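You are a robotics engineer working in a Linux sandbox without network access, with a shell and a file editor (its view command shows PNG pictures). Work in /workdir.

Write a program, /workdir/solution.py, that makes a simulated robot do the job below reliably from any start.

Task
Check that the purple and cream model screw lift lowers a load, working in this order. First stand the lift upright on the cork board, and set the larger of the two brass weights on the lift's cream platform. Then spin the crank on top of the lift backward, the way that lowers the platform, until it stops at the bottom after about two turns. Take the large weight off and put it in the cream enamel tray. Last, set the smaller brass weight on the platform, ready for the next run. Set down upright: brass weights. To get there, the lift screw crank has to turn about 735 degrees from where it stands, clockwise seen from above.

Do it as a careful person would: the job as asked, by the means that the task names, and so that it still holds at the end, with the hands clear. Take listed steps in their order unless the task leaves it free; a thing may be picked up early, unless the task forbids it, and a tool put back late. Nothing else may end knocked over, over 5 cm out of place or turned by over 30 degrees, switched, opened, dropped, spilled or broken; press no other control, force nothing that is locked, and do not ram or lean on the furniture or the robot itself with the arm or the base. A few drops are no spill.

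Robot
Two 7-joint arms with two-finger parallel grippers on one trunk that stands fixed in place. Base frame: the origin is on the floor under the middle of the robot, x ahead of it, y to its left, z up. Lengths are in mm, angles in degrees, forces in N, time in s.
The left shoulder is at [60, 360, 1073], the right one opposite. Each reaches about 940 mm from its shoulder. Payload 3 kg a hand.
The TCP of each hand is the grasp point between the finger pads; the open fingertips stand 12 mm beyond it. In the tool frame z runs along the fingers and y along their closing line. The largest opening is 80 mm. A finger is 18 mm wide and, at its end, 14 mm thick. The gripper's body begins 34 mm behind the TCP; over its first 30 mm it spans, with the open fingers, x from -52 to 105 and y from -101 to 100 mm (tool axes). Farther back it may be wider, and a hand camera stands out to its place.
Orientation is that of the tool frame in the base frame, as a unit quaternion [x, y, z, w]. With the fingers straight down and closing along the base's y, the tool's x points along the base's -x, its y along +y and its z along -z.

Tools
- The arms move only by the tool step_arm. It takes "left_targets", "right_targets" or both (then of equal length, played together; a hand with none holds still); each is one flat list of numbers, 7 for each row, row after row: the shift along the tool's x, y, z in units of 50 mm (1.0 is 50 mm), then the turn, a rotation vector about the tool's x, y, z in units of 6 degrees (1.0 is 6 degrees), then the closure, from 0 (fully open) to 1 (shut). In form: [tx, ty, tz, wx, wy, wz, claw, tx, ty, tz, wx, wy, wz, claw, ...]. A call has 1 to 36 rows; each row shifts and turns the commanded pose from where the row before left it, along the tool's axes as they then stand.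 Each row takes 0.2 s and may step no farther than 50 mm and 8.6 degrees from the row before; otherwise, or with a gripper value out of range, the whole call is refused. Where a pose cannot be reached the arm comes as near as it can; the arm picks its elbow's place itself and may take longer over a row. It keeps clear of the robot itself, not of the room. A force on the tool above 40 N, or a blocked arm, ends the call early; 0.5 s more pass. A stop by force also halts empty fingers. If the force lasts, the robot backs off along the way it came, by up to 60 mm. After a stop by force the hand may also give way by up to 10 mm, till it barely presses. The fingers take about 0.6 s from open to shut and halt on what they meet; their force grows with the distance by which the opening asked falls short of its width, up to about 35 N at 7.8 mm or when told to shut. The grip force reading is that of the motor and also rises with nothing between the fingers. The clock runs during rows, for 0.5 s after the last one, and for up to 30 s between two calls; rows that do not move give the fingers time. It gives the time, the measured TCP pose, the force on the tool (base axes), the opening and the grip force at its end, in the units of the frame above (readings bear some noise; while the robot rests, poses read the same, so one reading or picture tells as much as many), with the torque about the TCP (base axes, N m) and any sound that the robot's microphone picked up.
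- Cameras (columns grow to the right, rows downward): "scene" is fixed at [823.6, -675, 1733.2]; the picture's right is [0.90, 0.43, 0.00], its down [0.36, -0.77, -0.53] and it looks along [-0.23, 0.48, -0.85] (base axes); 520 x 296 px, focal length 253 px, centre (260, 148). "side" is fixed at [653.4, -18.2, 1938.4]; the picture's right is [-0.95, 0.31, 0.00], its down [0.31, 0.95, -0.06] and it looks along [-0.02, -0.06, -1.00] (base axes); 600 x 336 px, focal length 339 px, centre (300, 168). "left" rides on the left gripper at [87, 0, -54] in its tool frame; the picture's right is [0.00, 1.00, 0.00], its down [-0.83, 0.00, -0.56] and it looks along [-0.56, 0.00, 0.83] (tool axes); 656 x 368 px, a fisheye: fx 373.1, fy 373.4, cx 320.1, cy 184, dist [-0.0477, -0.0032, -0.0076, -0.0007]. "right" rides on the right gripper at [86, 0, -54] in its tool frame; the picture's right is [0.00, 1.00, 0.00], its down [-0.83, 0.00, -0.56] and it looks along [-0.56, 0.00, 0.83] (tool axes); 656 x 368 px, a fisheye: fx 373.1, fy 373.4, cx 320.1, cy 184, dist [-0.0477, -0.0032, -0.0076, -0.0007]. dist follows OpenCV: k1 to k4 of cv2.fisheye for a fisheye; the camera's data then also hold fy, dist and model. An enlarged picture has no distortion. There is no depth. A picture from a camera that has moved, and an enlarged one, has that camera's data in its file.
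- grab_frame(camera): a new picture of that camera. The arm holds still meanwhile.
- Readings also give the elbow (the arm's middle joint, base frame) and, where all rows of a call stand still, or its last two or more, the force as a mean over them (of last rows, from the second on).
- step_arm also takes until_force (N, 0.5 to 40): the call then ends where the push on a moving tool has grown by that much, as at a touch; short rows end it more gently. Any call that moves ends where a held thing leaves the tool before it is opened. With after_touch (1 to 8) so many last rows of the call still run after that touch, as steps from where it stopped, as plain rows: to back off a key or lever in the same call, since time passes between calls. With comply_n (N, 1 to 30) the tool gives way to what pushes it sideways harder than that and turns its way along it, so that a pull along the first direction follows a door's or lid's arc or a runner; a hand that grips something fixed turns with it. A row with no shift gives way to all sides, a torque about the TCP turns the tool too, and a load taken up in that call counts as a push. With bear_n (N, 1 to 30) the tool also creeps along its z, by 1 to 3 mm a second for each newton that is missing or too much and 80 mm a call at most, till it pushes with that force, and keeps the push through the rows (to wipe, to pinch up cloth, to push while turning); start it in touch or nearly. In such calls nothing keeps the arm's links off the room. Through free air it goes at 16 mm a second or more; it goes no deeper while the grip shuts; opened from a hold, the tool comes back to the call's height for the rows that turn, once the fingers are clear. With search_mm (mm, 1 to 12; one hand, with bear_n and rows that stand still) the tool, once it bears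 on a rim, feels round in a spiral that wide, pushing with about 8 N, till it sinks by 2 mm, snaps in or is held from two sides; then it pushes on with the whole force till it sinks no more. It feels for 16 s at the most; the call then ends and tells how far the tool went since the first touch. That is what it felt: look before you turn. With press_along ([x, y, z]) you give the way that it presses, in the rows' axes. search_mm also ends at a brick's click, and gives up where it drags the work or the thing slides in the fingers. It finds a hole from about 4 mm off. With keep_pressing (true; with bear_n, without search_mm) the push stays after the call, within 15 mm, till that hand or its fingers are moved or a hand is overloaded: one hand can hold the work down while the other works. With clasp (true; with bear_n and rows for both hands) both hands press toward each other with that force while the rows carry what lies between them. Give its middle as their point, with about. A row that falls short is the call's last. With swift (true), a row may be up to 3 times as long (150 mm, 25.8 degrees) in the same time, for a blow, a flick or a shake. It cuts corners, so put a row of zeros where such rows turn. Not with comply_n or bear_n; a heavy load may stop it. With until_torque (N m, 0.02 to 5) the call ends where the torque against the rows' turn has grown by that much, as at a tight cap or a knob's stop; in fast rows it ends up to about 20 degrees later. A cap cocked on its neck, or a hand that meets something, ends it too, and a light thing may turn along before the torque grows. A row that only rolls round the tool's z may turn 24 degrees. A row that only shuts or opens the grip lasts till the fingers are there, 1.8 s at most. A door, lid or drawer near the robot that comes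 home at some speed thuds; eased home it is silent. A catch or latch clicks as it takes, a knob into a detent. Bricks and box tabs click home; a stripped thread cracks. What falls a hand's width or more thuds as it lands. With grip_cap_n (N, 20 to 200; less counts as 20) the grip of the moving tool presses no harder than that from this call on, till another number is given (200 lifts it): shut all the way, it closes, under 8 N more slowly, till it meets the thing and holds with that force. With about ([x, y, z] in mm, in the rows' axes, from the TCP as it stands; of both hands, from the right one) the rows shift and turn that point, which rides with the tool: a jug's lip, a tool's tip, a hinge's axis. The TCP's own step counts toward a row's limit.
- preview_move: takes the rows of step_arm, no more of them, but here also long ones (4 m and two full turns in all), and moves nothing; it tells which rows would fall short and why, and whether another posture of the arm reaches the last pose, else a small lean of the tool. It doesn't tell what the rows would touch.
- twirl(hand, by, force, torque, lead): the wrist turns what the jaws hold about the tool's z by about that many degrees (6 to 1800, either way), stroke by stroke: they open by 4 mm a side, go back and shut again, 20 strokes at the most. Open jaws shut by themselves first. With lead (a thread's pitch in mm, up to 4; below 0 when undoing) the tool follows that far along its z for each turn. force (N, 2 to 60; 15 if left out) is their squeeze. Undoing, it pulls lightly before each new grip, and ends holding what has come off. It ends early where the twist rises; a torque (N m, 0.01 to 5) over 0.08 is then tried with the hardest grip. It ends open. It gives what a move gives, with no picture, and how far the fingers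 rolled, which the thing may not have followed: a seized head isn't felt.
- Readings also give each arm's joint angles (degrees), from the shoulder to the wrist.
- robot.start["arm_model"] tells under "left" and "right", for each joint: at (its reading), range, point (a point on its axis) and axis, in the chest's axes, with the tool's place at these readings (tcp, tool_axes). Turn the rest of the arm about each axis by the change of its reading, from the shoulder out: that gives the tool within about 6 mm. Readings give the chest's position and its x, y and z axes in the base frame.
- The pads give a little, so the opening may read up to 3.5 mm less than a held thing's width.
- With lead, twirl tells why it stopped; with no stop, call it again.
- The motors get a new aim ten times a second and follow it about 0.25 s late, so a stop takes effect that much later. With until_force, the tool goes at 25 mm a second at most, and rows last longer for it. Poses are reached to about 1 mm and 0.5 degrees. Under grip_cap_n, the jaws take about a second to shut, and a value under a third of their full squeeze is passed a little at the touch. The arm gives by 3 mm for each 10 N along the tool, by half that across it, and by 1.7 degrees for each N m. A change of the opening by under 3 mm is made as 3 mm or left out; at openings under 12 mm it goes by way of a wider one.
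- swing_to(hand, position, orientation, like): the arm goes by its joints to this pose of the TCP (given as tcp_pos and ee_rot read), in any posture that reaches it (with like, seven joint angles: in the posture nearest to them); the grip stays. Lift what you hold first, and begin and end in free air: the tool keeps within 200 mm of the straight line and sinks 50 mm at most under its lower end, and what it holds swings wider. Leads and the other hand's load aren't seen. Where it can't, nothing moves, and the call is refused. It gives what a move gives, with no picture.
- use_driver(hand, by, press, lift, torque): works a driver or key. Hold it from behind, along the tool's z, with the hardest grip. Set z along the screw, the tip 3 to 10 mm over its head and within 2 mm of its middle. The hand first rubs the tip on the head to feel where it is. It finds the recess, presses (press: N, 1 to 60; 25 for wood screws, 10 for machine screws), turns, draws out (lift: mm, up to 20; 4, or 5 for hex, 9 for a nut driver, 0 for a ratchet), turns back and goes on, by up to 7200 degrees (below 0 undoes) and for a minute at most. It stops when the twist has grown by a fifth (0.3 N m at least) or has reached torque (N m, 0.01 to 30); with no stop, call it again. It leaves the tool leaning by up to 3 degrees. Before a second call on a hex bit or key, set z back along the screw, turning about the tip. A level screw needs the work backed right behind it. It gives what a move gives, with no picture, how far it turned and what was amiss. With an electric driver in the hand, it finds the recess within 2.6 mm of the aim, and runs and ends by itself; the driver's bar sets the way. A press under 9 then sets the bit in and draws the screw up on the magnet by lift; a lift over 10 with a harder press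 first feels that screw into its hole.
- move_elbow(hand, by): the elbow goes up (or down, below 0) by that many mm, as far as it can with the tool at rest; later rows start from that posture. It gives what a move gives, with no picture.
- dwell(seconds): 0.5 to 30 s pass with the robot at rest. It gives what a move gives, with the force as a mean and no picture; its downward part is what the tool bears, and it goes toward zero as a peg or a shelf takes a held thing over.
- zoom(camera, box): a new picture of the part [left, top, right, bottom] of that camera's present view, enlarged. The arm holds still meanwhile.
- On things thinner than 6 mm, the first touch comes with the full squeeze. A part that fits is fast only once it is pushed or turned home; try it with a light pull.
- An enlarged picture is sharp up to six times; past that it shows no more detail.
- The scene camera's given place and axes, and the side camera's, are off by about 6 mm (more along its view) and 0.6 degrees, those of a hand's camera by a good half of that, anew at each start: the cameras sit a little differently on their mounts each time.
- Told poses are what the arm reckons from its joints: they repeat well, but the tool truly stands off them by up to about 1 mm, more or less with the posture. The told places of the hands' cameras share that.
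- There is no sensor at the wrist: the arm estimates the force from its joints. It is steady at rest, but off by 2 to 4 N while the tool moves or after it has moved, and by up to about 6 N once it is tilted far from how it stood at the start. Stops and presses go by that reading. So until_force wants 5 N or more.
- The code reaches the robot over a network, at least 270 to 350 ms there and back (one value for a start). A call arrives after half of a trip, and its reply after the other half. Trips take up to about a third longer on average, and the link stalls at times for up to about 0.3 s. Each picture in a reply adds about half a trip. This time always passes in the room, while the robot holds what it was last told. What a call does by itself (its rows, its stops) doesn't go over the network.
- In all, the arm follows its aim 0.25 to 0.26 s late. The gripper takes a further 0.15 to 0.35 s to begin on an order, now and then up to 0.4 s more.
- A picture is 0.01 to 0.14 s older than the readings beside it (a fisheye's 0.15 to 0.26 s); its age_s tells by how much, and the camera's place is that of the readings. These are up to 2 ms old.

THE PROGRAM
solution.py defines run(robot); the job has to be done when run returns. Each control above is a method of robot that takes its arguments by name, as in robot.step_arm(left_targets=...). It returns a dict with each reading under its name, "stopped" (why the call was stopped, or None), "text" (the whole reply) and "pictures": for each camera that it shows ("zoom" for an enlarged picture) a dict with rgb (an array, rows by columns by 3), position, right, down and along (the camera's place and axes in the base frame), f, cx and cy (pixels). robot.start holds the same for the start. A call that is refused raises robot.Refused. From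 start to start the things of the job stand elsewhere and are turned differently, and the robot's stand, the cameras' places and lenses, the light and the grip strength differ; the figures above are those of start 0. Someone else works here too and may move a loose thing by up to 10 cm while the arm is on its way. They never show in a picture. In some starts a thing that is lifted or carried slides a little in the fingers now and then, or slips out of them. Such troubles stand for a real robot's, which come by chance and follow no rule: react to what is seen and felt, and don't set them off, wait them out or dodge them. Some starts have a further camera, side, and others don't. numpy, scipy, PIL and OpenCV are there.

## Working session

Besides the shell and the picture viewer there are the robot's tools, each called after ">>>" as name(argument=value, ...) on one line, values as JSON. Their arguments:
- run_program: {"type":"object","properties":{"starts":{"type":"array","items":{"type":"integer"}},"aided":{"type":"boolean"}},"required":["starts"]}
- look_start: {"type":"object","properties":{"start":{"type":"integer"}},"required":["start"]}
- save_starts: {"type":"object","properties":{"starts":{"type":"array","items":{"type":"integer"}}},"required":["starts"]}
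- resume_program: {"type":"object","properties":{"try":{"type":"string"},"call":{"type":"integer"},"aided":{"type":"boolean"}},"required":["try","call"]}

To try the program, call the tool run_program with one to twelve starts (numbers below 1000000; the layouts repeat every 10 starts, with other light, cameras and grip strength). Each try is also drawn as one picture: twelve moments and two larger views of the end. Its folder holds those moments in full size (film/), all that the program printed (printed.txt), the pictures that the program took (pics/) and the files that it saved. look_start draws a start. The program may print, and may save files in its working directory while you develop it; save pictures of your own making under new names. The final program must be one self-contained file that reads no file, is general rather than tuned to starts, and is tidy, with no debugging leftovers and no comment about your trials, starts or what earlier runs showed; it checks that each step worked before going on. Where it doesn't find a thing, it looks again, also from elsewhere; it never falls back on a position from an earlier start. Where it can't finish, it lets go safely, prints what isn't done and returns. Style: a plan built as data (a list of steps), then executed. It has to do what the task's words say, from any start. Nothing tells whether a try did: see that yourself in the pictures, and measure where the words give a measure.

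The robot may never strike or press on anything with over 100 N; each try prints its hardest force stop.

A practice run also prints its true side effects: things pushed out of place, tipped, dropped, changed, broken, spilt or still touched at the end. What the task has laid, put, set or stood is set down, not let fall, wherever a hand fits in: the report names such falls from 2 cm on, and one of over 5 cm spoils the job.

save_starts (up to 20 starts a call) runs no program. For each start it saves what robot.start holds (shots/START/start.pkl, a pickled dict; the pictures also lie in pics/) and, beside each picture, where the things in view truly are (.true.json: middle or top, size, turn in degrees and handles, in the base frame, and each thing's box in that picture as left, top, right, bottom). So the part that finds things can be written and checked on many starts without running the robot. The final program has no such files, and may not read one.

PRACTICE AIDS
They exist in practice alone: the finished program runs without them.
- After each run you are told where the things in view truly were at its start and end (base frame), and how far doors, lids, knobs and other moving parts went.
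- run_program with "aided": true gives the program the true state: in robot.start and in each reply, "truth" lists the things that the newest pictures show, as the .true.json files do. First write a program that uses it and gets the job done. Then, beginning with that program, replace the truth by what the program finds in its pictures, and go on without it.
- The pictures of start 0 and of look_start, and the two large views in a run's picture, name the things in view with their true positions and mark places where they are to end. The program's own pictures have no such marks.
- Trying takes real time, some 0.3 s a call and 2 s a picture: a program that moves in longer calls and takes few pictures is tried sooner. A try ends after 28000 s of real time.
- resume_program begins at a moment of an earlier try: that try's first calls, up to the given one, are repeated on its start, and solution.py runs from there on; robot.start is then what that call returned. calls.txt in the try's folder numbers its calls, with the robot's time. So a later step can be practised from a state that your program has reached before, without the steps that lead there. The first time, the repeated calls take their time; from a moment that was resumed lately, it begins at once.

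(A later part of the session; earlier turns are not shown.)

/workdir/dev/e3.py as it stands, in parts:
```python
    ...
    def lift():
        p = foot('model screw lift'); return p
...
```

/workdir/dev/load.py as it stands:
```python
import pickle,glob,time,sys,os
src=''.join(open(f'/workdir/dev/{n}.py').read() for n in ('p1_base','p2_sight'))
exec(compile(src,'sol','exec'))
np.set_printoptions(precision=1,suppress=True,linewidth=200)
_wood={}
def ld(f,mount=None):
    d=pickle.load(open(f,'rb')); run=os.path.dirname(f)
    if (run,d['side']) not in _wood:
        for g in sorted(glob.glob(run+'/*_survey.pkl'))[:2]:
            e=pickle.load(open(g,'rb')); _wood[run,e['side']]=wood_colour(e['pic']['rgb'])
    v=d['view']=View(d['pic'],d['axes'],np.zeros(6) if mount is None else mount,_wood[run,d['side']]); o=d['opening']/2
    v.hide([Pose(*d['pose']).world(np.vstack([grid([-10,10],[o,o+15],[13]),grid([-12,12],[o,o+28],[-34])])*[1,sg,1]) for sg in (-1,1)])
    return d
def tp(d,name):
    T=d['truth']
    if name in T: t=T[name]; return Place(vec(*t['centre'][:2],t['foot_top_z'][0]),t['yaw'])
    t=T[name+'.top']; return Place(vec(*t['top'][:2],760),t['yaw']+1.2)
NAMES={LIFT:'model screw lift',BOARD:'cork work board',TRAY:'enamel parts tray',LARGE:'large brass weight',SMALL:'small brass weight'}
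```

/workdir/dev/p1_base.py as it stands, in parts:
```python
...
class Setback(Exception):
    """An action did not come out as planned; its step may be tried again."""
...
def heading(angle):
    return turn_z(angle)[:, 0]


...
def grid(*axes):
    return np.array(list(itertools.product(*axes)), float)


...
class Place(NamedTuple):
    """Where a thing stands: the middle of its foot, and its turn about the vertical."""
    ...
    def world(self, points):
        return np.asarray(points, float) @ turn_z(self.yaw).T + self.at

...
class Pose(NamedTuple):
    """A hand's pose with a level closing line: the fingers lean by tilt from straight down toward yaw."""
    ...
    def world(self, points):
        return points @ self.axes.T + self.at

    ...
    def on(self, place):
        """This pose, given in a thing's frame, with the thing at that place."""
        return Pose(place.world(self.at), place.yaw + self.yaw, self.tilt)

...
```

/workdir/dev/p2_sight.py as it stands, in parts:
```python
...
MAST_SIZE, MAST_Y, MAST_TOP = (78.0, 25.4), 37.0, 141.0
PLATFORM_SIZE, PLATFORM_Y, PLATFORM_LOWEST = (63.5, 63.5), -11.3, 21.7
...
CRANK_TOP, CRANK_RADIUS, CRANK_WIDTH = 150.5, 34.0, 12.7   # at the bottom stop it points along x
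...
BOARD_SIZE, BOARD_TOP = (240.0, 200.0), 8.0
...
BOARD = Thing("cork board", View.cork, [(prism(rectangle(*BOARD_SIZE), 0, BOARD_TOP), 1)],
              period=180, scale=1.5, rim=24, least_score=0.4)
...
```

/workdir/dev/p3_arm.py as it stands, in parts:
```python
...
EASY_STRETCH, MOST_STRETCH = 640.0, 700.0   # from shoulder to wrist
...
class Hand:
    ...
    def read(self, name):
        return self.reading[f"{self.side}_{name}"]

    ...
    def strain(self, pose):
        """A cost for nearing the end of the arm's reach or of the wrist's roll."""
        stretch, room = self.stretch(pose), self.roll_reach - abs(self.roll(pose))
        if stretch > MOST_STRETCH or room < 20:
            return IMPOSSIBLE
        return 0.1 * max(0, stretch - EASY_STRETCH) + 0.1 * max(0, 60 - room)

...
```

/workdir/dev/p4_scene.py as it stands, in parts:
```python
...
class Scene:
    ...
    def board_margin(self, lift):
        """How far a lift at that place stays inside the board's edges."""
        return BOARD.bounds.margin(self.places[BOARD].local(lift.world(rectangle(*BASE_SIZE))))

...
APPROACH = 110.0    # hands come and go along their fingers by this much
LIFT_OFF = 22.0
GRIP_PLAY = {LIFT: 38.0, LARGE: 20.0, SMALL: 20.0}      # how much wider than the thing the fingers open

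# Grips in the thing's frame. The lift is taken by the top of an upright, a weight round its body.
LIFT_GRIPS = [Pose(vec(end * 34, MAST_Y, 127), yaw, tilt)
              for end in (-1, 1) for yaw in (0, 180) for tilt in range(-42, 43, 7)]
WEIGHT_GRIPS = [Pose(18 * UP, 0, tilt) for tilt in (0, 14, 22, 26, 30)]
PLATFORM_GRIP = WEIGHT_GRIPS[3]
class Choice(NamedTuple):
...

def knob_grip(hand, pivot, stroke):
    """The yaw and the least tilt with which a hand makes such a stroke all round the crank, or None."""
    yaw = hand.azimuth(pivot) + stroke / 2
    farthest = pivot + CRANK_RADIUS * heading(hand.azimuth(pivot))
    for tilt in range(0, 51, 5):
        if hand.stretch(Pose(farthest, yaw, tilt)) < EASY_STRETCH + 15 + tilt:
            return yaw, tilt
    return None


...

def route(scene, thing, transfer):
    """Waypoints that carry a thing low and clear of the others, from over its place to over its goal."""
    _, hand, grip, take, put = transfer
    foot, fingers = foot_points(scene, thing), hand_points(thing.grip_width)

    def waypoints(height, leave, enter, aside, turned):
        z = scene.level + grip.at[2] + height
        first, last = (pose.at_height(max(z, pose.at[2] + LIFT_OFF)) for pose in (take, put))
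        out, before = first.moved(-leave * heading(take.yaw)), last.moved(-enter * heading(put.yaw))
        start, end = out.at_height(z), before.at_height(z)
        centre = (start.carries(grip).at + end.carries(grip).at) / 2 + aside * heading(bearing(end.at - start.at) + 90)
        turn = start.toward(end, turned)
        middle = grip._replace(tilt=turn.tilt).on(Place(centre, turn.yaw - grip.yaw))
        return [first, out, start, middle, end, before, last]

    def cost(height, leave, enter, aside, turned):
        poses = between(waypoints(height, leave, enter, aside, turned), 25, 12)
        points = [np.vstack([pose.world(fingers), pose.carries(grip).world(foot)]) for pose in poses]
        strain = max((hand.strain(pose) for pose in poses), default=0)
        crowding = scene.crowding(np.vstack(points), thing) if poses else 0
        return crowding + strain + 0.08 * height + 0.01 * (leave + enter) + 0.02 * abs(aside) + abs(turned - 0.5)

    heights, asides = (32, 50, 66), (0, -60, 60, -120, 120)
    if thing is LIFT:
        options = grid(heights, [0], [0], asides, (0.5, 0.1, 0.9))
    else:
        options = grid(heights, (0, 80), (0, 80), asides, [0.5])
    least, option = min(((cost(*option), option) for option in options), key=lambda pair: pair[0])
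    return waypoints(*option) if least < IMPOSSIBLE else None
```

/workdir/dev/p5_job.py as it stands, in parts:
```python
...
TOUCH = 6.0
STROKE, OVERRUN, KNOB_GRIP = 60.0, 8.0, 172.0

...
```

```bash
        scene.level += place.at[2] - scene.ground(thing, place.at)[2]
        for flat in (BOARD, TRAY):
            scene.places[flat] = scene.places[flat]._replace(at=scene.ground(flat, scene.places[flat].at))
        scene.places[thing], scene.crank = place, crank_travel(view, place)
        return True

    def measure_weight(self, hand, weight, near):
        """Two views from different sides tell a weight's place, and whether it stands or lies."""
        scene, middle, azimuth = self.scene, near + 15 * UP, hand.azimuth(near)
        yaws = [azimuth + turn for turn in (-30, 30, -60, 60, -85, 85, 0)]
        yaws.sort(key=lambda yaw: not scene.in_sight(middle, middle + 250 * UP - 180 * heading(yaw)))
        views = [self.view_of(hand, middle, 70, yaw, 0, 300) for yaw in yaws[:2]]

        def agreed(thing):
            first, second = (sight(view, thing, near, 35) for view in views)
            at = scene.ground(weight, (first.place.at + second.place.at) / 2)
            if abs(at[2] - near[2]) > 2:
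                first, second = (sight(view, thing, at, 35) for view in views)
            turn = wrap(second.place.yaw - first.place.yaw)
            discord = gap(first.place.at, second.place.at) / 80 + abs(turn) / 300
            return Sighting((first.score + second.score) / 2 - discord,
                            Place((first.place.at + second.place.at) / 2, first.place.yaw + turn / 2))

        fits = {thing: agreed(thing) for each in WEIGHTS for thing in (each, each.lying)}
        best = best_of(fits[thing] for thing in (weight, weight.lying))
        rivals = [fit.score for fit in fits.values() if gap(fit.place.at, best.place.at) < 15]
        if best.score < max(weight.least_score, *rivals):
            return False
        scene.places[weight] = best.place
        scene.fallen = scene.fallen - {weight} | ({weight} if best is fits[weight.lying] else set())
        return True

    # Carrying things

    def confirm(self, hand, thing, place):
        """Makes sure that a thing is still where the hand is heading."""
        shifts = grid(range(-24, 25, 6), range(-24, 25, 6), [0])
        found = sight_shifted(hand.look(), self.scene.appearance(thing), place, shifts)
        if found.score < thing.least_score - 0.05 or gap(found.place.at, place.at) > 9:
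            raise Setback(f"the {thing.name} is no longer where it was")

    def sag(self, hand, thing, grip):
        """How far a held thing has slid down in the fingers."""
        if not hand.grips(thing.grip_width):
            raise Setback(f"the {thing.name} has slipped in the fingers")
        place = hand.pose.carries(grip)
        found = sight_shifted(hand.look(), self.scene.appearance(thing), place, grid([0], [0], range(-30, 5, 2)))
        return place.at[2] - found.place.at[2]

    def take(self, thing, transfer):
        _, hand, grip, pose, _ = transfer
        self.travel(hand, pose.backed(APPROACH), thing.grip_width + GRIP_PLAY[thing])
        for distance in (APPROACH, 55, 0):
            if distance < APPROACH:
                hand.go(pose.backed(distance), step=14, until_force=10)
            self.confirm(hand, thing, pose.carries(grip))
        hand.set_opening(0)
        if not hand.grips(thing.grip_width):
            raise Setback(f"the fingers did not close on the {thing.name}")
        hand.load = thing

    def set_down(self, hand, thing, grip, pose):
        """Lowers a load until it rests, and lets go; not if it meets something else, or nothing."""
        for _ in range(3):
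            if not hand.move(pose.moved(-8 * UP), step=2.5, until_force=TOUCH):
                break
            early = hand.pose.at[2] - pose.at[2]
            if early < 5 or early - self.sag(hand, thing, grip) < 5:
                self.scene.places[thing] = pose.carries(grip)
                self.release(hand)
                return
        raise Setback(f"the {thing.name} did not come to rest where it should")

    def release(self, hand):
        hand.load = None
        hand.set_opening(hand.read("opening") + 15)
        self.withdraw(hand)

    def carry(self, thing, transfer, waypoints):
        """Takes a thing along a route. If that fails, the hand brings it back over its old place."""
        _, hand, grip, take, put = transfer
        self.take(thing, transfer)
        passed, sag = [take.moved(LIFT_OFF * UP)], 0
        try:
            hand.go(passed[0], step=8)
            if self.sag(hand, thing, grip) > 7:
                raise Setback(f"the {thing.name} has slid in the fingers")
            for leg in (waypoints[:4], waypoints[4:6], waypoints[6:]):
                leg = [pose.moved(sag * UP) for pose in leg]
                hand.go(*leg, step=16, turn=5)
                passed += leg
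                sag = max(0, self.sag(hand, thing, grip) - 3)
            self.set_down(hand, thing, grip, put)
        except Setback:
            if hand.load and hand.read("opening") > 5:
                hand.move(*passed[::-1], step=16, turn=5)
            self.scene.places[thing] = hand.pose.carries(grip)
            raise

    def carry_by_first(self, thing, candidates):
        """Carries a thing by the first way that has a clear route and that the arm can follow, if any."""
        for transfer in candidates[:6]:
            _, hand, _, take, put = transfer
            waypoints = route(self.scene, thing, transfer)
            if waypoints:
                self.park(self.other(hand))
                way_in = hand.way_over(take.backed(APPROACH), self.scene.level + CRUISE)
                if hand.reaches(*way_in, take, *waypoints, put, put.backed(APPROACH)):
                    self.carry(thing, transfer, waypoints)
                    return True
        return False

    def let_go(self):
        """Sets down whatever a hand holds, and draws the hands back from the things."""
        for hand in (self.left, self.right):
            if hand.load and hand.read("opening") > 5:
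                hand.move(hand.pose.moved(-90 * UP), step=2.5, until_force=TOUCH)
            hand.load = None
            if hand.asked_opening == 0:
                hand.set_opening(hand.read("opening") + 15)
            if hand.pose.at[2] < self.scene.level + CRUISE - 10:
                hand.move(hand.pose.backed(APPROACH), step=22)

    # The lift's place

    def lift_is_on_board(self, overhang):
        hand = self.right if self.right.calibrated else self.left
        lift = self.find(hand, LIFT)
        self.find(hand, BOARD)
        return self.scene.board_margin(lift) > -overhang

    def put_lift_on_board(self, _overhang):
        """Where no grip serves at both ends, the lift is first turned or brought nearer for a new one."""
        scene, hand = self.scene, self.left
        lift = self.scene.places[LIFT] if hand.calibrated else self.find(hand, LIFT)
        source = [Choice(0, lift)]
        if self.carry_by_first(LIFT, transfers(scene, hand, LIFT, LIFT_GRIPS, source, places_on_board(scene, self.right))):
            return
        stages = [Choice(cost + 0.03 * gap(spot, lift.at), place)
                  for spot in scene.spots_between() for cost, place in any_turn(hand, spot, span=24)]
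        if not self.carry_by_first(LIFT, transfers(scene, hand, LIFT, LIFT_GRIPS, source, stages)):
            raise Setback("there is no way to carry the lift")

    # The weights

    def platform_goal(self):
        """The platform's place, the part of it that a weight's middle may stand in, and the best spot."""
        self.find(self.right, LIFT)
        place, _ = self.scene.platform()
        return place, PLATFORM_SIZE, place.world([0, -4, 0])

    def tray_goal(self):
        place = self.find(self.right, TRAY).moved(TRAY_FLOOR * UP)
        return place, TRAY_INSIDE, place.at

    def weight_stands_on(self, weight, goal):
        place, size, self.goal = goal(self)
        foot = place.local(self.find(self.right, weight).at)
        inside = block(size, 0, 0).margin(foot) > weight.grip_width / 2 - 3
        return inside and abs(foot[2]) < 3 and weight not in self.scene.fallen

    def put_weight(self, weight, _goal):
        """Where no grip serves at both ends, either hand first takes the weight to a handier spot."""
        scene, at = self.scene, self.scene.places[weight].at
        if weight in scene.fallen:
            raise Setback(f"the {weight.name} lies on its side")
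        direct = transfers(scene, self.right, weight, WEIGHT_GRIPS, any_turn(self.right, at), any_turn(self.right, self.goal, step=4))
        if self.carry_by_first(weight, direct):
            return
        raise Setback(f"there is no way to carry the {weight.name}")

    # The crank

    def crank_is_down(self):
        self.find(self.right, LIFT)
        return self.crank_overrun and self.scene.crank < 6

    def turn_crank(self):
        """Some strokes clockwise; near the bottom a single one that runs a little past the stop.

        The knob doesn't spin, so the hand turns with it, lets go, and turns back."""
        scene, hand = self.scene, self.right
        lift, last = scene.places[LIFT], scene.crank < STROKE
        angle = max(scene.crank, 0) + OVERRUN if last else min(scene.crank - STROKE / 3, 4 * STROKE)
        strokes = int(np.ceil(angle / (STROKE + OVERRUN)))
        stroke, pivot = angle / strokes, lift.world([0, MAST_Y, KNOB_GRIP])
        attitude = knob_grip(hand, pivot, stroke)
        if attitude is None:
            raise Setback("the crank is out of reach")
        for number in range(strokes):
            grip = Pose(pivot + CRANK_RADIUS * heading(lift.yaw + scene.crank - number * stroke), *attitude)
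            if number == 0:
                self.travel(hand, grip.moved(45 * UP), 40)
                hand.go(grip, step=12, until_force=10)
            else:
                hand.go(grip)
            hand.set_opening(0)
            if not hand.grips(KNOB_WIDTH):
                raise Setback("the fingers did not close on the crank's knob")
            grip = hand.pose
            stopped = hand.move(*(grip.turned(-part * stroke, pivot) for part in np.linspace(0.1, 1, 10)))
            if stopped:
                raise Setback(f"the crank's stroke was stopped ({stopped})")
            hand.set_opening(36)
        hand.go(hand.pose.moved(45 * UP), step=22)
        self.crank_overrun = last

    # Working through the plan

    def perform(self, step):
        """Checks and acts by turns until the step is seen to be done, and tells whether it is."""
        for attempts_left in range(step.attempts, -1, -1):
            try:
                if step.is_done(self, *step.about):
                    return True
                if attempts_left:
                    step.act(self, *step.about)
            except (Setback, self.robot.Refused) as setback:
                print(f"Setback in '{step.name}': {setback}")
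                self.let_go()
        return False

    def stand_clear(self):
        for hand in (self.left, self.right):
            hand.move(*hand.way_over(self.station(hand, PARK), self.scene.level + CRUISE))


class Step(NamedTuple):
    name: str
    is_done: Callable
    act: Callable
    about: tuple = ()
    attempts: int = 7


PLAN = [
    Step("find the things", Job.all_found, Job.survey, attempts=2),
    Step("stand the lift on the cork board", Job.lift_is_on_board, Job.put_lift_on_board, (4,)),
    Step("set the large weight on the platform", Job.weight_stands_on, Job.put_weight, (LARGE, Job.platform_goal)),
    Step("crank the platform down to its stop", Job.crank_is_down, Job.turn_crank, attempts=14),
    Step("put the large weight in the tray", Job.weight_stands_on, Job.put_weight, (LARGE, Job.tray_goal)),
    Step("see that the lift is still on the board", Job.lift_is_on_board, Job.put_lift_on_board, (12,)),
    Step("set the small weight on the platform", Job.weight_stands_on, Job.put_weight, (SMALL, Job.platform_goal)),
]


def run(robot):
    job = Job(robot)
    for number, step in enumerate(PLAN):
        if not job.perform(step):
            print("Not done: " + "; ".join(step.name for step in PLAN[number:]))
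            break
    else:
        print("All steps are done.")
    job.stand_clear()
E
cat > dev/dbg.py <<'E'


# ======== dev wrapper
import pickle, time, traceback, builtins
np.set_printoptions(precision=1, suppress=True, linewidth=250)
_state = dict(clock=0, n=0, T={}, calls=0)
def _log(*a):
    open('log.txt', 'a').write(f"[{_state['calls']:3d} {_state['clock']:6.1f}] " + ' '.join(str(x) for x in a) + '\n')
def print(*a):
    _log('PRINT', *a); builtins.print(*a)
def _fmt(x):
    if isinstance(x, Thing): return x.name + ('' if x in THINGS else '(lying)')
    if isinstance(x, Hand): return x.side
    if isinstance(x, (Pose, Place)): return f"({np.round(x.at, 1)} " + ' '.join(f'{v:.1f}' for v in x[1:]) + ')'
    if isinstance(x, Sighting): return f"{x.score:.2f}{_fmt(x.place)}"
    if isinstance(x, Transfer): return f"T{x.cost:.1f} {x.hand.side} g{_fmt(x.grip)} take{_fmt(x.take)} put{_fmt(x.put)}"
    if isinstance(x, (float, np.floating)): return f'{x:.2f}'
    if isinstance(x, (list, tuple)): return '[' + ' '.join(_fmt(y) for y in x[:8]) + ']'
    if isinstance(x, (View, Scene, Job)) or callable(x): return ''
    return str(x)
def _truth(rep):
    T = _state['T']
    for t in rep.get('truth') or []:
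        k = t['name'] + ('.top' if 'top' in t else ''); new = t.get('centre', t.get('top'))
        if k in T and any(w in k for w in ('model screw', 'cork', 'weight', 'tray')):
            old = T[k].get('centre', T[k].get('top'))
            if np.linalg.norm(np.subtract(old, new)) > 2.5 or T[k].get('tilt') != t.get('tilt'): _log('   TRUTH', k, old, '->', new, t['yaw'], 'tilt', t.get('tilt'))
        if k == 'lift screw crank' and k in T and abs(T[k]['now'] - t['now']) > 1: _log('   TRUTH crank', t['now'])
        T[k] = t
class _Proxy:
    def __init__(self, robot): self._r = robot; self.start = robot.start; self.Refused = robot.Refused; _truth(robot.start)
    def __getattr__(self, name):
        def call(**kw):
            rep = getattr(self._r, name)(**kw); _state['calls'] += 1; _state['clock'] = rep.get('clock', _state['clock']); _truth(rep)
            if name == 'step_arm':
                side = 'left' if 'left_targets' in kw else 'right'; rows = np.reshape(kw[side + '_targets'], (-1, 7))
                if rep['stopped'] or rows[-1, 6] == 1 and not rows[:, :6].any() or 'until_force' in kw or any(w in rep['text'] for w in ('thud', 'heard', 'sound')):
                    _log('   arm', side, len(rows), {k: v for k, v in kw.items() if 'targets' not in k}, 'stop:', rep['stopped'], rep[side + '_tcp_pos'], 'F', rep[side + '_contact_force'], 'o', rep[side + '_opening'], 'J', np.round(rep[side + '_joint angles']).astype(int), rep.get('sound', ''))
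            if name == 'preview_move' and 'fall short' in rep['text']: _log('   preview', rep['text'][:500])
            return rep
        return call
def _trace(owner, name, before=False, args=True, result=_fmt):
    f = getattr(owner, name) if owner else globals()[name]
    def g(*a, **k):
        if before: _log(name, *(_fmt(x) for x in a))
        t = time.process_time(); r = f(*a, **k)
        if not before: _log('  ' + name, *((_fmt(x) for x in a) if args else ()), '->', result(r), f'{time.process_time() - t:.1f}s' if time.process_time() - t > 1.5 else '')
        return r
    setattr(owner, name, g) if owner else globals().__setitem__(name, g)
for _n in ('find', 'sag'): _trace(Job, _n)
for _n in ('carry', 'set_down', 'let_go'): _trace(Job, _n, before=True)
for _n in ('crank_travel', 'knob_grip', 'sight_shifted'): _trace(None, _n, args=False)
_trace(None, 'fit_lift', args=False)
_trace(None, 'route', args=False, result=lambda r: 'ok' if r else None)
_trace(None, 'transfers', args=False, result=lambda r: [round(t.cost, 1) for t in r[:6]])
_trace(Job, 'perform', before=True)
_sight = sight
def sight(view, thing, near, play):
    r = _sight(view, thing, near, play)
    if play in (110, 35) and (thing in (LIFT, BOARD, TRAY) or _state.get('v')): _log('    sight', _fmt(thing), _fmt(r))
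    return r
_best_of = best_of
_look = Hand.look
def _look2(self, target=None, radius=0):
    v = _look(self, target, radius); _state['n'] += 1
    pickle.dump(dict(pic=v.picture, axes=v.tool_axes, pose=tuple(self.pose), side=self.side, truth=dict(_state['T']), opening=self.read('opening'), mount=self.mount, wood=self.wood), open(f"c{_state['calls']:03d}.pkl", 'wb'))
    return v
Hand.look = _look2
_run = run
def run(robot):
    try: _run(_Proxy(robot))
    except Exception: _log(traceback.format_exc()); raise
    _log('END cpu %.0f' % time.process_time())
E
cat > dev/build.sh <<'E'
#!/bin/bash
cd /workdir && cat dev/p1_base.py dev/p2_sight.py dev/p3_arm.py dev/p4_scene.py dev/p5_job.py "$@" > solution.py && python -c "exec(open('solution.py').read())" && wc -l solution.py
E
chmod +x dev/build.sh && dev/build.sh dev/dbg.py
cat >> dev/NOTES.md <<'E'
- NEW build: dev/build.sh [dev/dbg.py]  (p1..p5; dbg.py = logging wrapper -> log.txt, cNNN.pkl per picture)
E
cat > dev/t16.py <<'E'
exec(open('/workdir/dev/load.py').read())
exec(''.join(open(f'/workdir/dev/{n}.py').read() for n in ('p3_arm','p4_scene','p5_job')))
import json
class Rb: pass
for n in range(10):
    r=Rb(); r.start=pickle.load(open(f'shots/{n}/start.pkl','rb')); job=Job(r); sc=job.scene
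    T={}
    for f in glob.glob(f'shots/{n}/pics/*.true.json'):
        j=json.load(open(f)); j=j if isinstance(j,list) else j['things']
        for t in j: T[t['name']+('.top' if 'top' in t else '')]=t
    d=dict(truth=T)
    try: sc.places={th:tp(d,NAMES[th]) for th in THINGS}
    except KeyError as e: print(n,'missing',e); continue
    sc.crank=735; t0=time.time()
    tr=transfers(sc,job.left,LIFT,LIFT_GRIPS,[Choice(0,sc.places[LIFT])],places_on_board(sc,job.right)); t=tr[0]; w=route(sc,LIFT,t); goal=t.put.carries(t.grip)
    print(n,len(tr),f'c{t.cost:.1f} grip',t.grip.at[0],t.grip.yaw,t.grip.tilt,'yaws %.0f %.0f'%(t.take.yaw,t.put.yaw),'goal',sc.places[BOARD].local(goal.at)[:2],'%.0f'%goal.yaw,'margin %.0f'%sc.board_margin(goal),'str %.0f %.0f'%(job.left.stretch(t.take),job.left.stretch(t.put)),'h',w[3].at[2]-127-760,'knob',knob_grip(job.right,goal.world([0,37,172]),60)[1],'%.1fs'%(time.time()-t0))
    sc.places[LIFT]=goal; o=[]
    for wt,g in ((LARGE,'p'),(LARGE,'t'),(SMALL,'p')):
        if g=='t': sc.crank=0; sc.places[LARGE]=Place(sc.platform()[0].world([0,-4,0]))
        gp=sc.platform()[0].world([0,-4,0]) if g=='p' else sc.places[TRAY].at+3*UP; t0=time.time()
        tr=transfers(sc,job.right,wt,WEIGHT_GRIPS,any_turn(job.right,sc.places[wt].at),any_turn(job.right,gp,step=4))
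        if not tr: o.append('NONE'); continue
        t=tr[0]; w=route(sc,wt,t); o.append(f"c{t.cost:.1f} t{t.grip.tilt} y{t.take.yaw:.0f}>{t.put.yaw:.0f} "+(f"h{w[3].at[2]-778:.0f} l{gap(w[0].at,w[1].at):.0f} e{gap(w[-1].at,w[-2].at):.0f}" if w else 'NOROUTE')+f" {time.time()-t0:.1f}s |"); sc.places[wt]=Place(gp)
    print('     ',*o)
E
python dev/t16.py
```

```text
1365 solution.py
0 9 c9.4 grip -34.0 0 35 yaws -76 -89 goal [0. 0.] -89 margin 27 str 563 640 h 50.0 knob 0 1.2s
      c8.5 t30 y-0>2 h32 l0 e80 1.0s | c19.6 t26 y-2>-7 h50 l80 e80 0.9s | c10.9 t30 y10>2 h32 l0 e80 0.8s |
1 14 c11.4 grip -34.0 0 28 yaws 31 -9 goal [-12.  -0.] -9 margin 27 str 432 632 h 32.0 knob 25 0.8s
      c10.8 t30 y-6>80 h50 l0 e80 1.0s | c22.0 t30 y80>3 h50 l0 e0 0.7s | c12.6 t30 y9>80 h32 l0 e80 0.8s |
2 4 c24.8 grip -34.0 0 42 yaws -87 -22 goal [-24.  -0.] -22 margin 14 str 550 666 h 32.0 knob 50 0.4s
      c14.7 t30 y6>67 h32 l0 e80 0.6s | c27.2 t30 y67>69 h50 l80 e0 0.8s | c17.4 t30 y-1>67 h32 l0 e80 0.5s |
3 10 c10.3 grip -34.0 180 -21 yaws -55 -182 goal [-0. -0.] -362 margin 34 str 596 542 h 32.0 knob 10 0.7s
      c10.8 t30 y-11>87 h32 l80 e80 1.1s | c22.5 t30 y87>-27 h50 l0 e0 0.9s | c12.0 t30 y25>87 h32 l0 e80 0.9s |Traceback (most recent call last):
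  File "/workdir/dev/t16.py", line 16, in <module>
    print(n,len(tr),f'c{t.cost:.1f} grip',t.grip.at[0],t.grip.yaw,t.grip.tilt,'yaws %.0f %.0f'%(t.take.yaw,t.put.yaw),'goal',sc.places[BOARD].local(goal.at)[:2],'%.0f'%goal.yaw,'margin %.0f'%sc.board_margin(goal),'str %.0f %.0f'%(job.left.stretch(t.take),job.left.stretch(t.put)),'h',w[3].at[2]-127-760,'knob',knob_grip(job.right,goal.world([0,37,172]),60)[1],'%.1fs'%(time.time()-t0))
                                                                                                                                                                                                                                                                                                                      ~~~~~~~~~~~~~~~~~~~~~~~~~~~~~~~~~~~~~~~~~~~~~~^^^
TypeError: 'NoneType' object is not subscriptable
```

```bash
cd /workdir && python - <<'E'
s=open('dev/p4_scene.py').read()
a=s.index('def knob_grip'); b=s.index('def route')
s=s[:a]+'''def knob_grip(hand, lift):
    """The cost and the tilt with which a hand can work the crank all the way round.

    The strokes drag the lift the less, the more upright the hand is."""
    pivot = lift.world([0, MAST_Y, KNOB_GRIP])
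    azimuth = hand.azimuth(pivot)
    for tilt in range(0, 51, 5):
        stretch = hand.stretch(Pose(pivot + CRANK_RADIUS * heading(azimuth), azimuth + STROKE / 2, tilt))
        if stretch < EASY_STRETCH + 20 + tilt / 2:
            break
    return 0.1 * tilt + 0.3 * max(0, stretch - MOST_STRETCH + 15), tilt


def places_on_board(scene, worker):
    """Places for the lift on the board, cheaper the farther from its edges and the handier for the worker."""
    board, choices = scene.places[BOARD], []
    for x, y, turn in grid(range(-48, 49, 12), range(-36, 37, 12), range(-60, 61, 10)):
        place = Place(board.world([x, y, BOARD_TOP]), worker.azimuth(board.at) + turn - 90)
        margin = scene.board_margin(place)
        if margin > 5:
            platform = Place(place.world([0, PLATFORM_Y, PLATFORM_LOWEST]), place.yaw + 90)
            work = worker.strain(PLATFORM_GRIP.on(platform)) + knob_grip(worker, place)[0] + 0.03 * abs(turn)
            choices.append(Choice(work + 0.4 * max(0, 28 - margin), place))
    return choices


'''+s[b:]
s=s.replace("LIFT_OFF = 22.0\n","LIFT_OFF = 22.0\nSTROKE = 60.0\nKNOB_GRIP = 172.0\n")
open('dev/p4_scene.py','w').write(s)
s=open('dev/p5_job.py').read()
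s=s.replace("STROKE, OVERRUN, KNOB_GRIP = 60.0, 8.0, 172.0","OVERRUN = 8.0")
s=s.replace('''        attitude = knob_grip(hand, pivot, stroke)
        if attitude is None:
            raise Setback("the crank is out of reach")
''','''        attitude = hand.azimuth(pivot) + stroke / 2, knob_grip(hand, lift)[1]
''')
open('dev/p5_job.py','w').write(s)
s=open('dev/t16.py').read()
s=s.replace("knob_grip(job.right,goal.world([0,37,172]),60)[1]","np.round(knob_grip(job.right,goal),1)")
open('dev/t16.py','w').write(s)
E
python dev/t16.py 2>&1 | cut -c1-220
```

```text
0 9 c9.4 grip -34.0 0 35 yaws -76 -89 goal [0. 0.] -89 margin 27 str 563 640 h 50.0 knob [0. 0.] 1.1s
      c8.5 t30 y-0>2 h32 l0 e80 0.9s | c19.6 t26 y-2>-7 h50 l80 e80 0.8s | c10.9 t30 y10>2 h32 l0 e80 0.7s |
1 14 c14.4 grip -34.0 0 28 yaws 31 -9 goal [-12.  -0.] -9 margin 27 str 432 632 h 32.0 knob [ 3. 30.] 0.8s
      c10.8 t30 y-6>80 h50 l0 e80 0.9s | c22.0 t30 y80>3 h50 l0 e0 0.6s | c12.6 t30 y9>80 h32 l0 e80 0.7s |
2 4 c30.9 grip -34.0 0 42 yaws -87 -22 goal [12.  0.] -22 margin 14 str 550 683 h 50.0 knob [ 5.3 50. ] 0.4s
      c14.1 t30 y6>69 h32 l0 e80 0.6s | c26.6 t30 y65>69 h50 l80 e0 0.8s | c16.7 t30 y-1>69 h32 l0 e80 0.5s |
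3 10 c10.8 grip -34.0 180 -21 yaws -55 -182 goal [12. -0.] -362 margin 31 str 596 533 h 32.0 knob [0.5 5. ] 0.7s
      c10.7 t30 y-11>87 h32 l80 e80 1.0s | c22.4 t30 y87>-27 h50 l0 e0 0.8s | c12.0 t30 y25>87 h32 l0 e80 0.8s |
4 8 c21.5 grip -34.0 0 42 yaws -19 -84 goal [ 12. -12.] -84 margin 31 str 491 697 h 32.0 knob [ 5. 50.] 0.9s
      c8.6 t30 y22>6 h32 l0 e80 0.7s | c20.8 t30 y2>18 h50 l0 e0 0.9s | c10.3 t30 y36>6 h32 l0 e80 0.6s |
5 12 c18.2 grip -34.0 0 14 yaws -145 -7 goal [12. -0.] -7 margin 26 str 639 652 h 32.0 knob [ 3.5 35. ] 0.9s
      c12.5 t30 y34>83 h32 l0 e80 0.8s | c23.5 t26 y47>6 h50 l80 e0 0.9s | c14.0 t30 y33>83 h32 l0 e80 0.7s |
6 9 c12.3 grip -34.0 0 35 yaws -59 -74 goal [ 0. -0.] -74 margin 32 str 387 643 h 32.0 knob [ 3.5 35. ] 1.1s
      c10.5 t30 y-41>19 h32 l0 e80 0.9s | c22.1 t30 y15>-60 h50 l0 e0 0.9s | c10.1 t30 y23>19 h32 l0 e80 0.8s |
7 9 c10.7 grip -34.0 0 7 yaws -65 -6 goal [0. 0.] -6 margin 27 str 517 639 h 32.0 knob [ 1.5 15. ] 1.0s
      c10.5 t30 y9>83 h32 l0 e80 0.9s | c21.7 t26 y83>27 h50 l80 e0 0.9s | c11.9 t30 y32>83 h32 l0 e80 0.8s |
8 10 c17.3 grip -34.0 0 42 yaws -79 -62 goal [12.  0.] -62 margin 24 str 539 673 h 32.0 knob [ 3.5 35. ] 0.9s
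      c8.6 t30 y-5>27 h50 l0 e80 0.9s | c27.5 t30 y31>79 h50 l0 e0 0.7s | c10.1 t30 y7>27 h32 l0 e80 0.8s |
9 10 c23.8 grip -34.0 0 42 yaws 28 -68 goal [-36.  -0.] -68 margin 16 str 399 684 h 32.0 knob [ 5. 50.] 0.7s
      c8.0 t30 y8>22 h32 l0 e80 0.7s | c18.6 t30 y22>3 h50 l0 e0 0.8s | c9.6 t30 y33>22 h32 l0 e80 0.6s |
```

```bash
cd /workdir && sed -i 's/for tilt in (0, 14, 22, 26, 30)\]/for tilt in (0, 14, 22, 27)]/' dev/p4_scene.py && dev/build.sh dev/dbg.py
```

```text
1368 solution.py
```

>>> run_program(starts=[1,9], aided=true)

```text
start 1: the program ran to its end; ended at 425 s after 213 calls; force stops 0; side effects: none; picture: runs/006_start1/film.png
truly, at the start (base frame, mm): model screw lift middle [661.0, 183.0, 831.0], turned 31.0 degrees; cork work board top [796.0, -77.0, 768.0], turned 3.0 degrees; large brass weight middle [602.0, -414.0, 780.0], turned 102.0 degrees; lift deck top [667.0, 174.0, 798.0], turned 31.0 degrees; lift screw crank middle [651.0, 225.0, 878.0], turned to 734.8 degrees (shut 0.0, open 2160.0); enamel parts tray top [863.0, -316.0, 763.0], turned -77.0 degrees; small brass weight middle [717.0, -253.0, 778.0], turned 30.0 degrees; lift platform middle [654.0, 194.0, 797.0], slid to 16.3 (shut 0.0, open 49.0); cork work board middle [796.0, -77.0, 764.0], turned 4.0 degrees; enamel parts tray middle [863.0, -316.0, 772.0], turned -75.0 degrees
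truly, at the end (base frame, mm): model screw lift middle [783.0, -77.0, 839.0], turned -14.0 degrees; cork work board top [796.0, -77.0, 768.0], turned 3.0 degrees; large brass weight middle [865.0, -314.0, 784.0], turned 117.0 degrees; lift deck top [780.0, -87.0, 789.0], turned -14.0 degrees; lift screw crank middle [805.0, -44.0, 886.0], turned to -0.0 degrees (shut 0.0, open 2160.0); enamel parts tray top [863.0, -316.0, 763.0], turned -77.0 degrees; small brass weight middle [781.0, -90.0, 807.0], turned 98.0 degrees
truly, parts that move: lift screw crank turns from 0 (shut) to 2160 (open) degrees: 734.8 at the start, -0 to 734.8 on the way, -0 at the end; lift platform slides from 0 (shut) to 49 (open) mm: 16.3 at the start, -0 to 16.3 on the way, -0 at the end; electric motor reversing lever turns from 0 (shut) to 28 (open) degrees: 0 at the start, 0 to 0 on the way, 0 at the end; outer terminal nut turns from 0 (shut) to 360 (open) degrees: -0 at the start, -0 to -0 on the way, -0 at the end; outer terminal nut neck slides from 0 (shut) to 1 (open) mm: 0 at the start, 0 to 0 on the way, 0 at the end; electric motor shaft turns from 0 (shut) to 360 (open) degrees: 0 at the start, 0 to 0 on the way, 0 at the end; inner terminal nut turns from 0 (shut) to 360 (open) degrees: 0 at the start, 0 to 0 on the way, 0 at the end; inner terminal nut neck slides from 0 (shut) to 1 (open) mm: 0 at the start, 0 to 0 on the way, 0 at the end
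All steps are done.

start 9: the program ran to its end; ended at 161 s after 90 calls; force stops 0; side effects: none; picture: runs/006_start9/film.png
truly, at the start (base frame, mm): model screw lift middle [644.0, 172.0, 831.0], turned 28.0 degrees; cork work board top [847.0, -45.0, 768.0], turned 11.0 degrees; large brass weight middle [608.0, -285.0, 780.0], turned -22.0 degrees; lift deck top [649.0, 162.0, 798.0], turned 28.0 degrees; lift screw crank middle [637.0, 214.0, 878.0], turned to 734.8 degrees (shut 0.0, open 2160.0); enamel parts tray top [728.0, -329.0, 763.0], turned 70.0 degrees; small brass weight middle [637.0, 17.0, 778.0], turned -72.0 degrees; lift platform middle [638.0, 183.0, 797.0], slid to 16.3 (shut 0.0, open 49.0); enamel parts tray middle [728.0, -329.0, 772.0], turned 72.0 degrees
truly, at the end (base frame, mm): model screw lift middle [694.0, 196.0, 831.0], turned 29.0 degrees; cork work board top [847.0, -45.0, 768.0], turned 11.0 degrees; large brass weight middle [608.0, -285.0, 780.0], turned -22.0 degrees; lift deck top [700.0, 187.0, 798.0], turned 29.0 degrees; lift screw crank middle [686.0, 238.0, 878.0], turned to 733.5 degrees (shut 0.0, open 2160.0); enamel parts tray top [728.0, -329.0, 763.0], turned 70.0 degrees; small brass weight middle [637.0, 17.0, 778.0], turned -72.0 degrees; lift platform middle [688.0, 208.0, 797.0], slid to 16.3 (shut 0.0, open 49.0); enamel parts tray middle [728.0, -329.0, 772.0], turned 72.0 degrees
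truly, parts that move: lift screw crank turns from 0 (shut) to 2160 (open) degrees: 734.8 at the start, 733.5 to 734.8 on the way, 733.5 at the end; lift platform slides from 0 (shut) to 49 (open) mm: 16.3 at the start, 16.3 to 16.3 on the way, 16.3 at the end; electric motor shaft turns from 0 (shut) to 360 (open) degrees: 0 at the start, 0 to 0 on the way, 0 at the end; electric motor reversing lever turns from 0 (shut) to 28 (open) degrees: 0 at the start, 0 to 0 on the way, 0 at the end; outer terminal nut turns from 0 (shut) to 360 (open) degrees: -0 at the start, -0 to -0 on the way, -0 at the end; inner terminal nut turns from 0 (shut) to 360 (open) degrees: 0 at the start, 0 to 0 on the way, 0 at the end; outer terminal nut neck slides from 0 (shut) to 1 (open) mm: 0 at the start, 0 to 0 on the way, 0 at the end; smooth black clockwork motor drive shaft turns from 0 (shut) to 360 (open) degrees: 0 at the start, 0 to 0 on the way, 0 at the end
Setback in 'stand the lift on the cork board': the lift is no longer where it was
Setback in 'stand the lift on the cork board': the lift is no longer where it was
Setback in 'stand the lift on the cork board': the lift is no longer where it was
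Setback in 'stand the lift on the cork board': the lift is no longer where it was
Setback in 'stand the lift on the cork board': the lift is no longer where it was
Setback in 'stand the lift on the cork board': the lift is no longer where it was
Setback in 'stand the lift on the cork board': the lift is no longer where it was
Not done: stand the lift on the cork board; set the large weight on the platform; crank the platform down to its stop; put the large weight in the tray; see that the lift is still on the board; set the small weight on the platform
```

```bash
cd /workdir; cut -c1-230 runs/006_start1/log.txt | grep -v "arm right 3 {}" | head -120; echo; cut -c1-230 runs/006_start9/log.txt | head -40
```

```text
[  0    0.0] perform  [find the things   [] 2]
[  3    4.0]     sight cork board 0.60([790.3 -88.  760. ] 3.5)
[  3    4.0]     sight cork board 0.23([636.6 208.9 760. ] 129.0)
[  3    4.0]     sight cork board 0.33([966.9 230.9 760. ] 42.0)
[  3    4.0]     sight cork board 0.16([ 910.6 -728.4  760. ] -11.5)
[  7   14.5]     sight cork board 0.52([786.1 -74.  760. ] 4.0)
[  7   14.5]     sight cork board 0.46([1049.1  114.6  760. ] 74.0)
[  7   14.5]     sight cork board 0.18([569.9 562.5 760. ] 90.0)
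[  7   14.5]     sight cork board 0.26([694.8 -78.1 760. ] 98.5)
[  7   14.5] perform  [stand the lift on the cork board   [4] 7]
[  9   20.4]     sight lift 0.83([658.2 181.5 760. ] 32.0)
[ 11   25.3]     sight lift 0.79([661.7 185.9 760. ] 31.5)
[ 13   29.5]     sight lift 0.86([659.8 183.  760. ] 31.0)
[ 13   29.5]   fit_lift -> [([661.7 183.1 759.4] 31.4) [-0.7 -1.5 -1.3 -0.2 -0.2 -0.1] 0.36] 
[ 13   29.5]   crank_travel -> 736.50 
[ 13   29.5]   find  left lift -> ([661.7 183.1 759.4] 31.4) 
[ 15   32.8]     sight cork board 0.59([797.3 -76.4 759.4] 4.0)
[ 15   32.8]   find  left cork board -> ([797.3 -76.4 759.4] 4.0) 
[ 15   32.8]   knob_grip -> [2.00 20] 
[ 15   32.8]   knob_grip -> [2.00 20] 
[ 15   32.8]   knob_grip -> [2.00 20] 
[ 15   32.8]   knob_grip -> [2.50 25] 
[ 15   32.8]   knob_grip -> [2.50 25] 
[ 15   32.8]   knob_grip -> [2.50 25] 
[ 15   32.8]   knob_grip -> [2.50 25] 
[ 15   32.8]   knob_grip -> [2.50 25] 
[ 15   32.8]   knob_grip -> [2.50 25] 
[ 15   32.8]   knob_grip -> [2.50 25] 
[ 15   32.8]   knob_grip -> [2.50 25] 
[ 15   32.8]   knob_grip -> [2.50 25] 
[ 15   32.8]   knob_grip -> [2.50 25] 
[ 15   32.8]   knob_grip -> [2.50 25] 
[ 15   32.8]   knob_grip -> [2.50 25] 
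[ 15   32.8]   knob_grip -> [3.00 30] 
[ 15   32.8]   knob_grip -> [3.00 30] 
[ 15   32.8]   knob_grip -> [3.00 30] 
[ 15   32.8]   knob_grip -> [3.00 30] 
[ 15   32.8]   knob_grip -> [2.50 25] 
[ 15   32.8]   knob_grip -> [2.50 25] 
[ 15   32.8]   knob_grip -> [2.50 25] 
[ 15   32.8]   knob_grip -> [2.50 25] 
[ 15   32.8]   knob_grip -> [3.00 30] 
[ 15   32.8]   knob_grip -> [3.00 30] 
[ 15   32.8]   knob_grip -> [3.00 30] 
[ 15   32.8]   knob_grip -> [3.00 30] 
[ 15   32.8]   knob_grip -> [3.00 30] 
[ 15   32.8]   knob_grip -> [3.00 30] 
[ 15   32.8]   knob_grip -> [3.00 30] 
[ 15   32.8]   knob_grip -> [3.00 30] 
[ 15   32.8]   knob_grip -> [3.00 30] 
[ 15   32.8]   knob_grip -> [2.50 25] 
[ 15   32.8]   knob_grip -> [2.50 25] 
[ 15   32.8]   knob_grip -> [3.00 30] 
[ 15   32.8]   knob_grip -> [3.00 30] 
[ 15   32.8]   knob_grip -> [3.00 30] 
[ 15   32.8]   knob_grip -> [3.00 30] 
[ 15   32.8]   knob_grip -> [2.50 25] 
[ 15   32.8]   knob_grip -> [3.00 30] 
[ 15   32.8]   knob_grip -> [3.50 35] 
[ 15   32.8]   knob_grip -> [3.50 35] 
[ 15   32.8]   knob_grip -> [3.00 30] 
[ 15   32.8]   knob_grip -> [2.50 25] 
[ 15   32.8]   knob_grip -> [3.00 30] 
[ 15   32.8]   knob_grip -> [3.00 30] 
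[ 15   32.8]   knob_grip -> [3.00 30] 
[ 15   32.8]   knob_grip -> [3.50 35] 
[ 15   32.8]   knob_grip -> [3.50 35] 
[ 15   32.8]   knob_grip -> [3.50 35] 
[ 15   32.8]   knob_grip -> [3.50 35] 
[ 15   32.8]   knob_grip -> [3.50 35] 
[ 15   32.8]   knob_grip -> [3.50 35] 
[ 15   32.8]   knob_grip -> [3.50 35] 
[ 15   32.8]   knob_grip -> [3.00 30] 
[ 15   32.8]   knob_grip -> [3.00 30] 
[ 15   32.8]   knob_grip -> [3.00 30] 
[ 15   32.8]   knob_grip -> [3.50 35] 
[ 15   32.8]   knob_grip -> [3.50 35] 
[ 15   32.8]   knob_grip -> [3.50 35] 
[ 15   32.8]   knob_grip -> [3.00 30] 
[ 15   32.8]   knob_grip -> [3.00 30] 
[ 15   32.8]   knob_grip -> [3.50 35] 
[ 15   32.8]   knob_grip -> [4.00 40] 
[ 15   32.8]   knob_grip -> [4.00 40] 
[ 15   32.8]   knob_grip -> [3.50 35] 
[ 15   32.8]   knob_grip -> [3.00 30] 
[ 15   32.8]   knob_grip -> [3.50 35] 
[ 15   32.8]   knob_grip -> [3.50 35] 
[ 15   32.8]   knob_grip -> [3.50 35] 
[ 15   32.8]   knob_grip -> [4.00 40] 
[ 15   32.8]   knob_grip -> [4.00 40] 
[ 15   32.8]   knob_grip -> [4.00 40] 
[ 15   32.8]   knob_grip -> [4.00 40] 
[ 15   32.8]   knob_grip -> [4.00 40] 
[ 15   32.8]   knob_grip -> [4.00 40] 
[ 15   32.8]   knob_grip -> [4.00 40] 
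[ 15   32.8]   knob_grip -> [3.50 35] 
[ 15   32.8]   knob_grip -> [3.50 35] 
[ 15   32.8]   knob_grip -> [3.50 35] 
[ 15   32.8]   knob_grip -> [4.00 40] 
[ 15   32.8]   knob_grip -> [4.00 40] 
[ 15   32.8]   knob_grip -> [4.00 40] 
[ 15   32.8]   knob_grip -> [3.50 35] 
[ 15   32.8]   knob_grip -> [3.50 35] 
[ 15   32.8]   knob_grip -> [4.00 40] 
[ 15   32.8]   knob_grip -> [4.50 45] 
[ 15   32.8]   knob_grip -> [4.50 45] 
[ 15   32.8]   knob_grip -> [4.00 40] 
[ 15   32.8]   knob_grip -> [3.50 35] 
[ 15   32.8]   knob_grip -> [3.50 35] 
[ 15   32.8]   knob_grip -> [4.00 40] 
[ 15   32.8]   knob_grip -> [4.00 40] 
[ 15   32.8]   knob_grip -> [4.50 45] 
[ 15   32.8]   knob_grip -> [4.50 45] 
[ 15   32.8]   knob_grip -> [4.50 45] 
[ 15   32.8]   knob_grip -> [4.50 45] 
[ 15   32.8]   knob_grip -> [4.50 45] 
[ 15   32.8]   knob_grip -> [4.50 45] 
[ 15   32.8]   knob_grip -> [4.50 45] 
[ 15   32.8]   knob_grip -> [4.00 40] 
[ 15   32.8]   knob_grip -> [4.00 40] 

[  0    0.0] perform  [find the things   [] 2]
[  3    2.8]     sight cork board 0.63([837.8 -48.7 760. ] 11.5)
[  3    2.8]     sight cork board 0.18([636.7 197.6 760. ] 28.0)
[  3    2.8]     sight cork board 0.21([ 929.7 -573.5  760. ] 90.5)
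[  3    2.8]     sight cork board 0.23([ 703.8 -308.7  760. ] 146.5)
[  6   10.7]     sight cork board 0.59([842.1 -32.2 760. ] 13.5)
[  6   10.7]     sight cork board 0.45([1097.1  220.9  760. ] 81.0)
[  6   10.7]     sight cork board 0.19([595.  608.4 760. ] 57.0)
[  6   10.7]     sight cork board 0.23([1069.3  842.8  760. ] 22.0)
[  6   10.7] perform  [stand the lift on the cork board   [4] 7]
[  8   16.7]     sight lift 0.87([645.8 176.2 760. ] 27.5)
[ 10   21.6]     sight lift 0.79([646.8 173.3 760. ] 28.5)
[ 12   25.9]     sight lift 0.84([644.8 176.5 760. ] 28.0)
[ 12   25.9]   fit_lift -> [([643.7 173.6 759.9] 27.7) [-1.  -1.7  3.3 -0.  -0.   0.1] 0.35] 
[ 12   25.9]   crank_travel -> 735.00 
[ 12   25.9]   find  left lift -> ([643.7 173.6 759.9] 27.7) 
[ 14   29.1]     sight cork board 0.69([845.1 -38.9 759.9] 12.0)
[ 14   29.1]   find  left cork board -> ([845.1 -38.9 759.9] 12.0) 
[ 14   29.1]   knob_grip -> [4.50 45] 
[ 14   29.1]   knob_grip -> [4.50 45] 
[ 14   29.1]   knob_grip -> [4.50 45] 
[ 14   29.1]   knob_grip -> [4.50 45] 
[ 14   29.1]   knob_grip -> [4.50 45] 
[ 14   29.1]   knob_grip -> [5.00 50] 
[ 14   29.1]   knob_grip -> [5.00 50] 
[ 14   29.1]   knob_grip -> [5.00 50] 
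[ 14   29.1]   knob_grip -> [5.00 50] 
[ 14   29.1]   knob_grip -> [5.00 50] 
[ 14   29.1]   knob_grip -> [5.00 50] 
[ 14   29.1]   knob_grip -> [5.00 50] 
[ 14   29.1]   knob_grip -> [5.00 50] 
[ 14   29.1]   knob_grip -> [5.00 50] 
[ 14   29.1]   knob_grip -> [5.00 50] 
[ 14   29.1]   knob_grip -> [5.11 50] 
[ 14   29.1]   knob_grip -> [5.31 50] 
[ 14   29.1]   knob_grip -> [5.82 50] 
[ 14   29.1]   knob_grip -> [6.82 50] 
[ 14   29.1]   knob_grip -> [6.91 50] 
[ 14   29.1]   knob_grip -> [7.37 50] 
[ 14   29.1]   knob_grip -> [7.52 50] 
```

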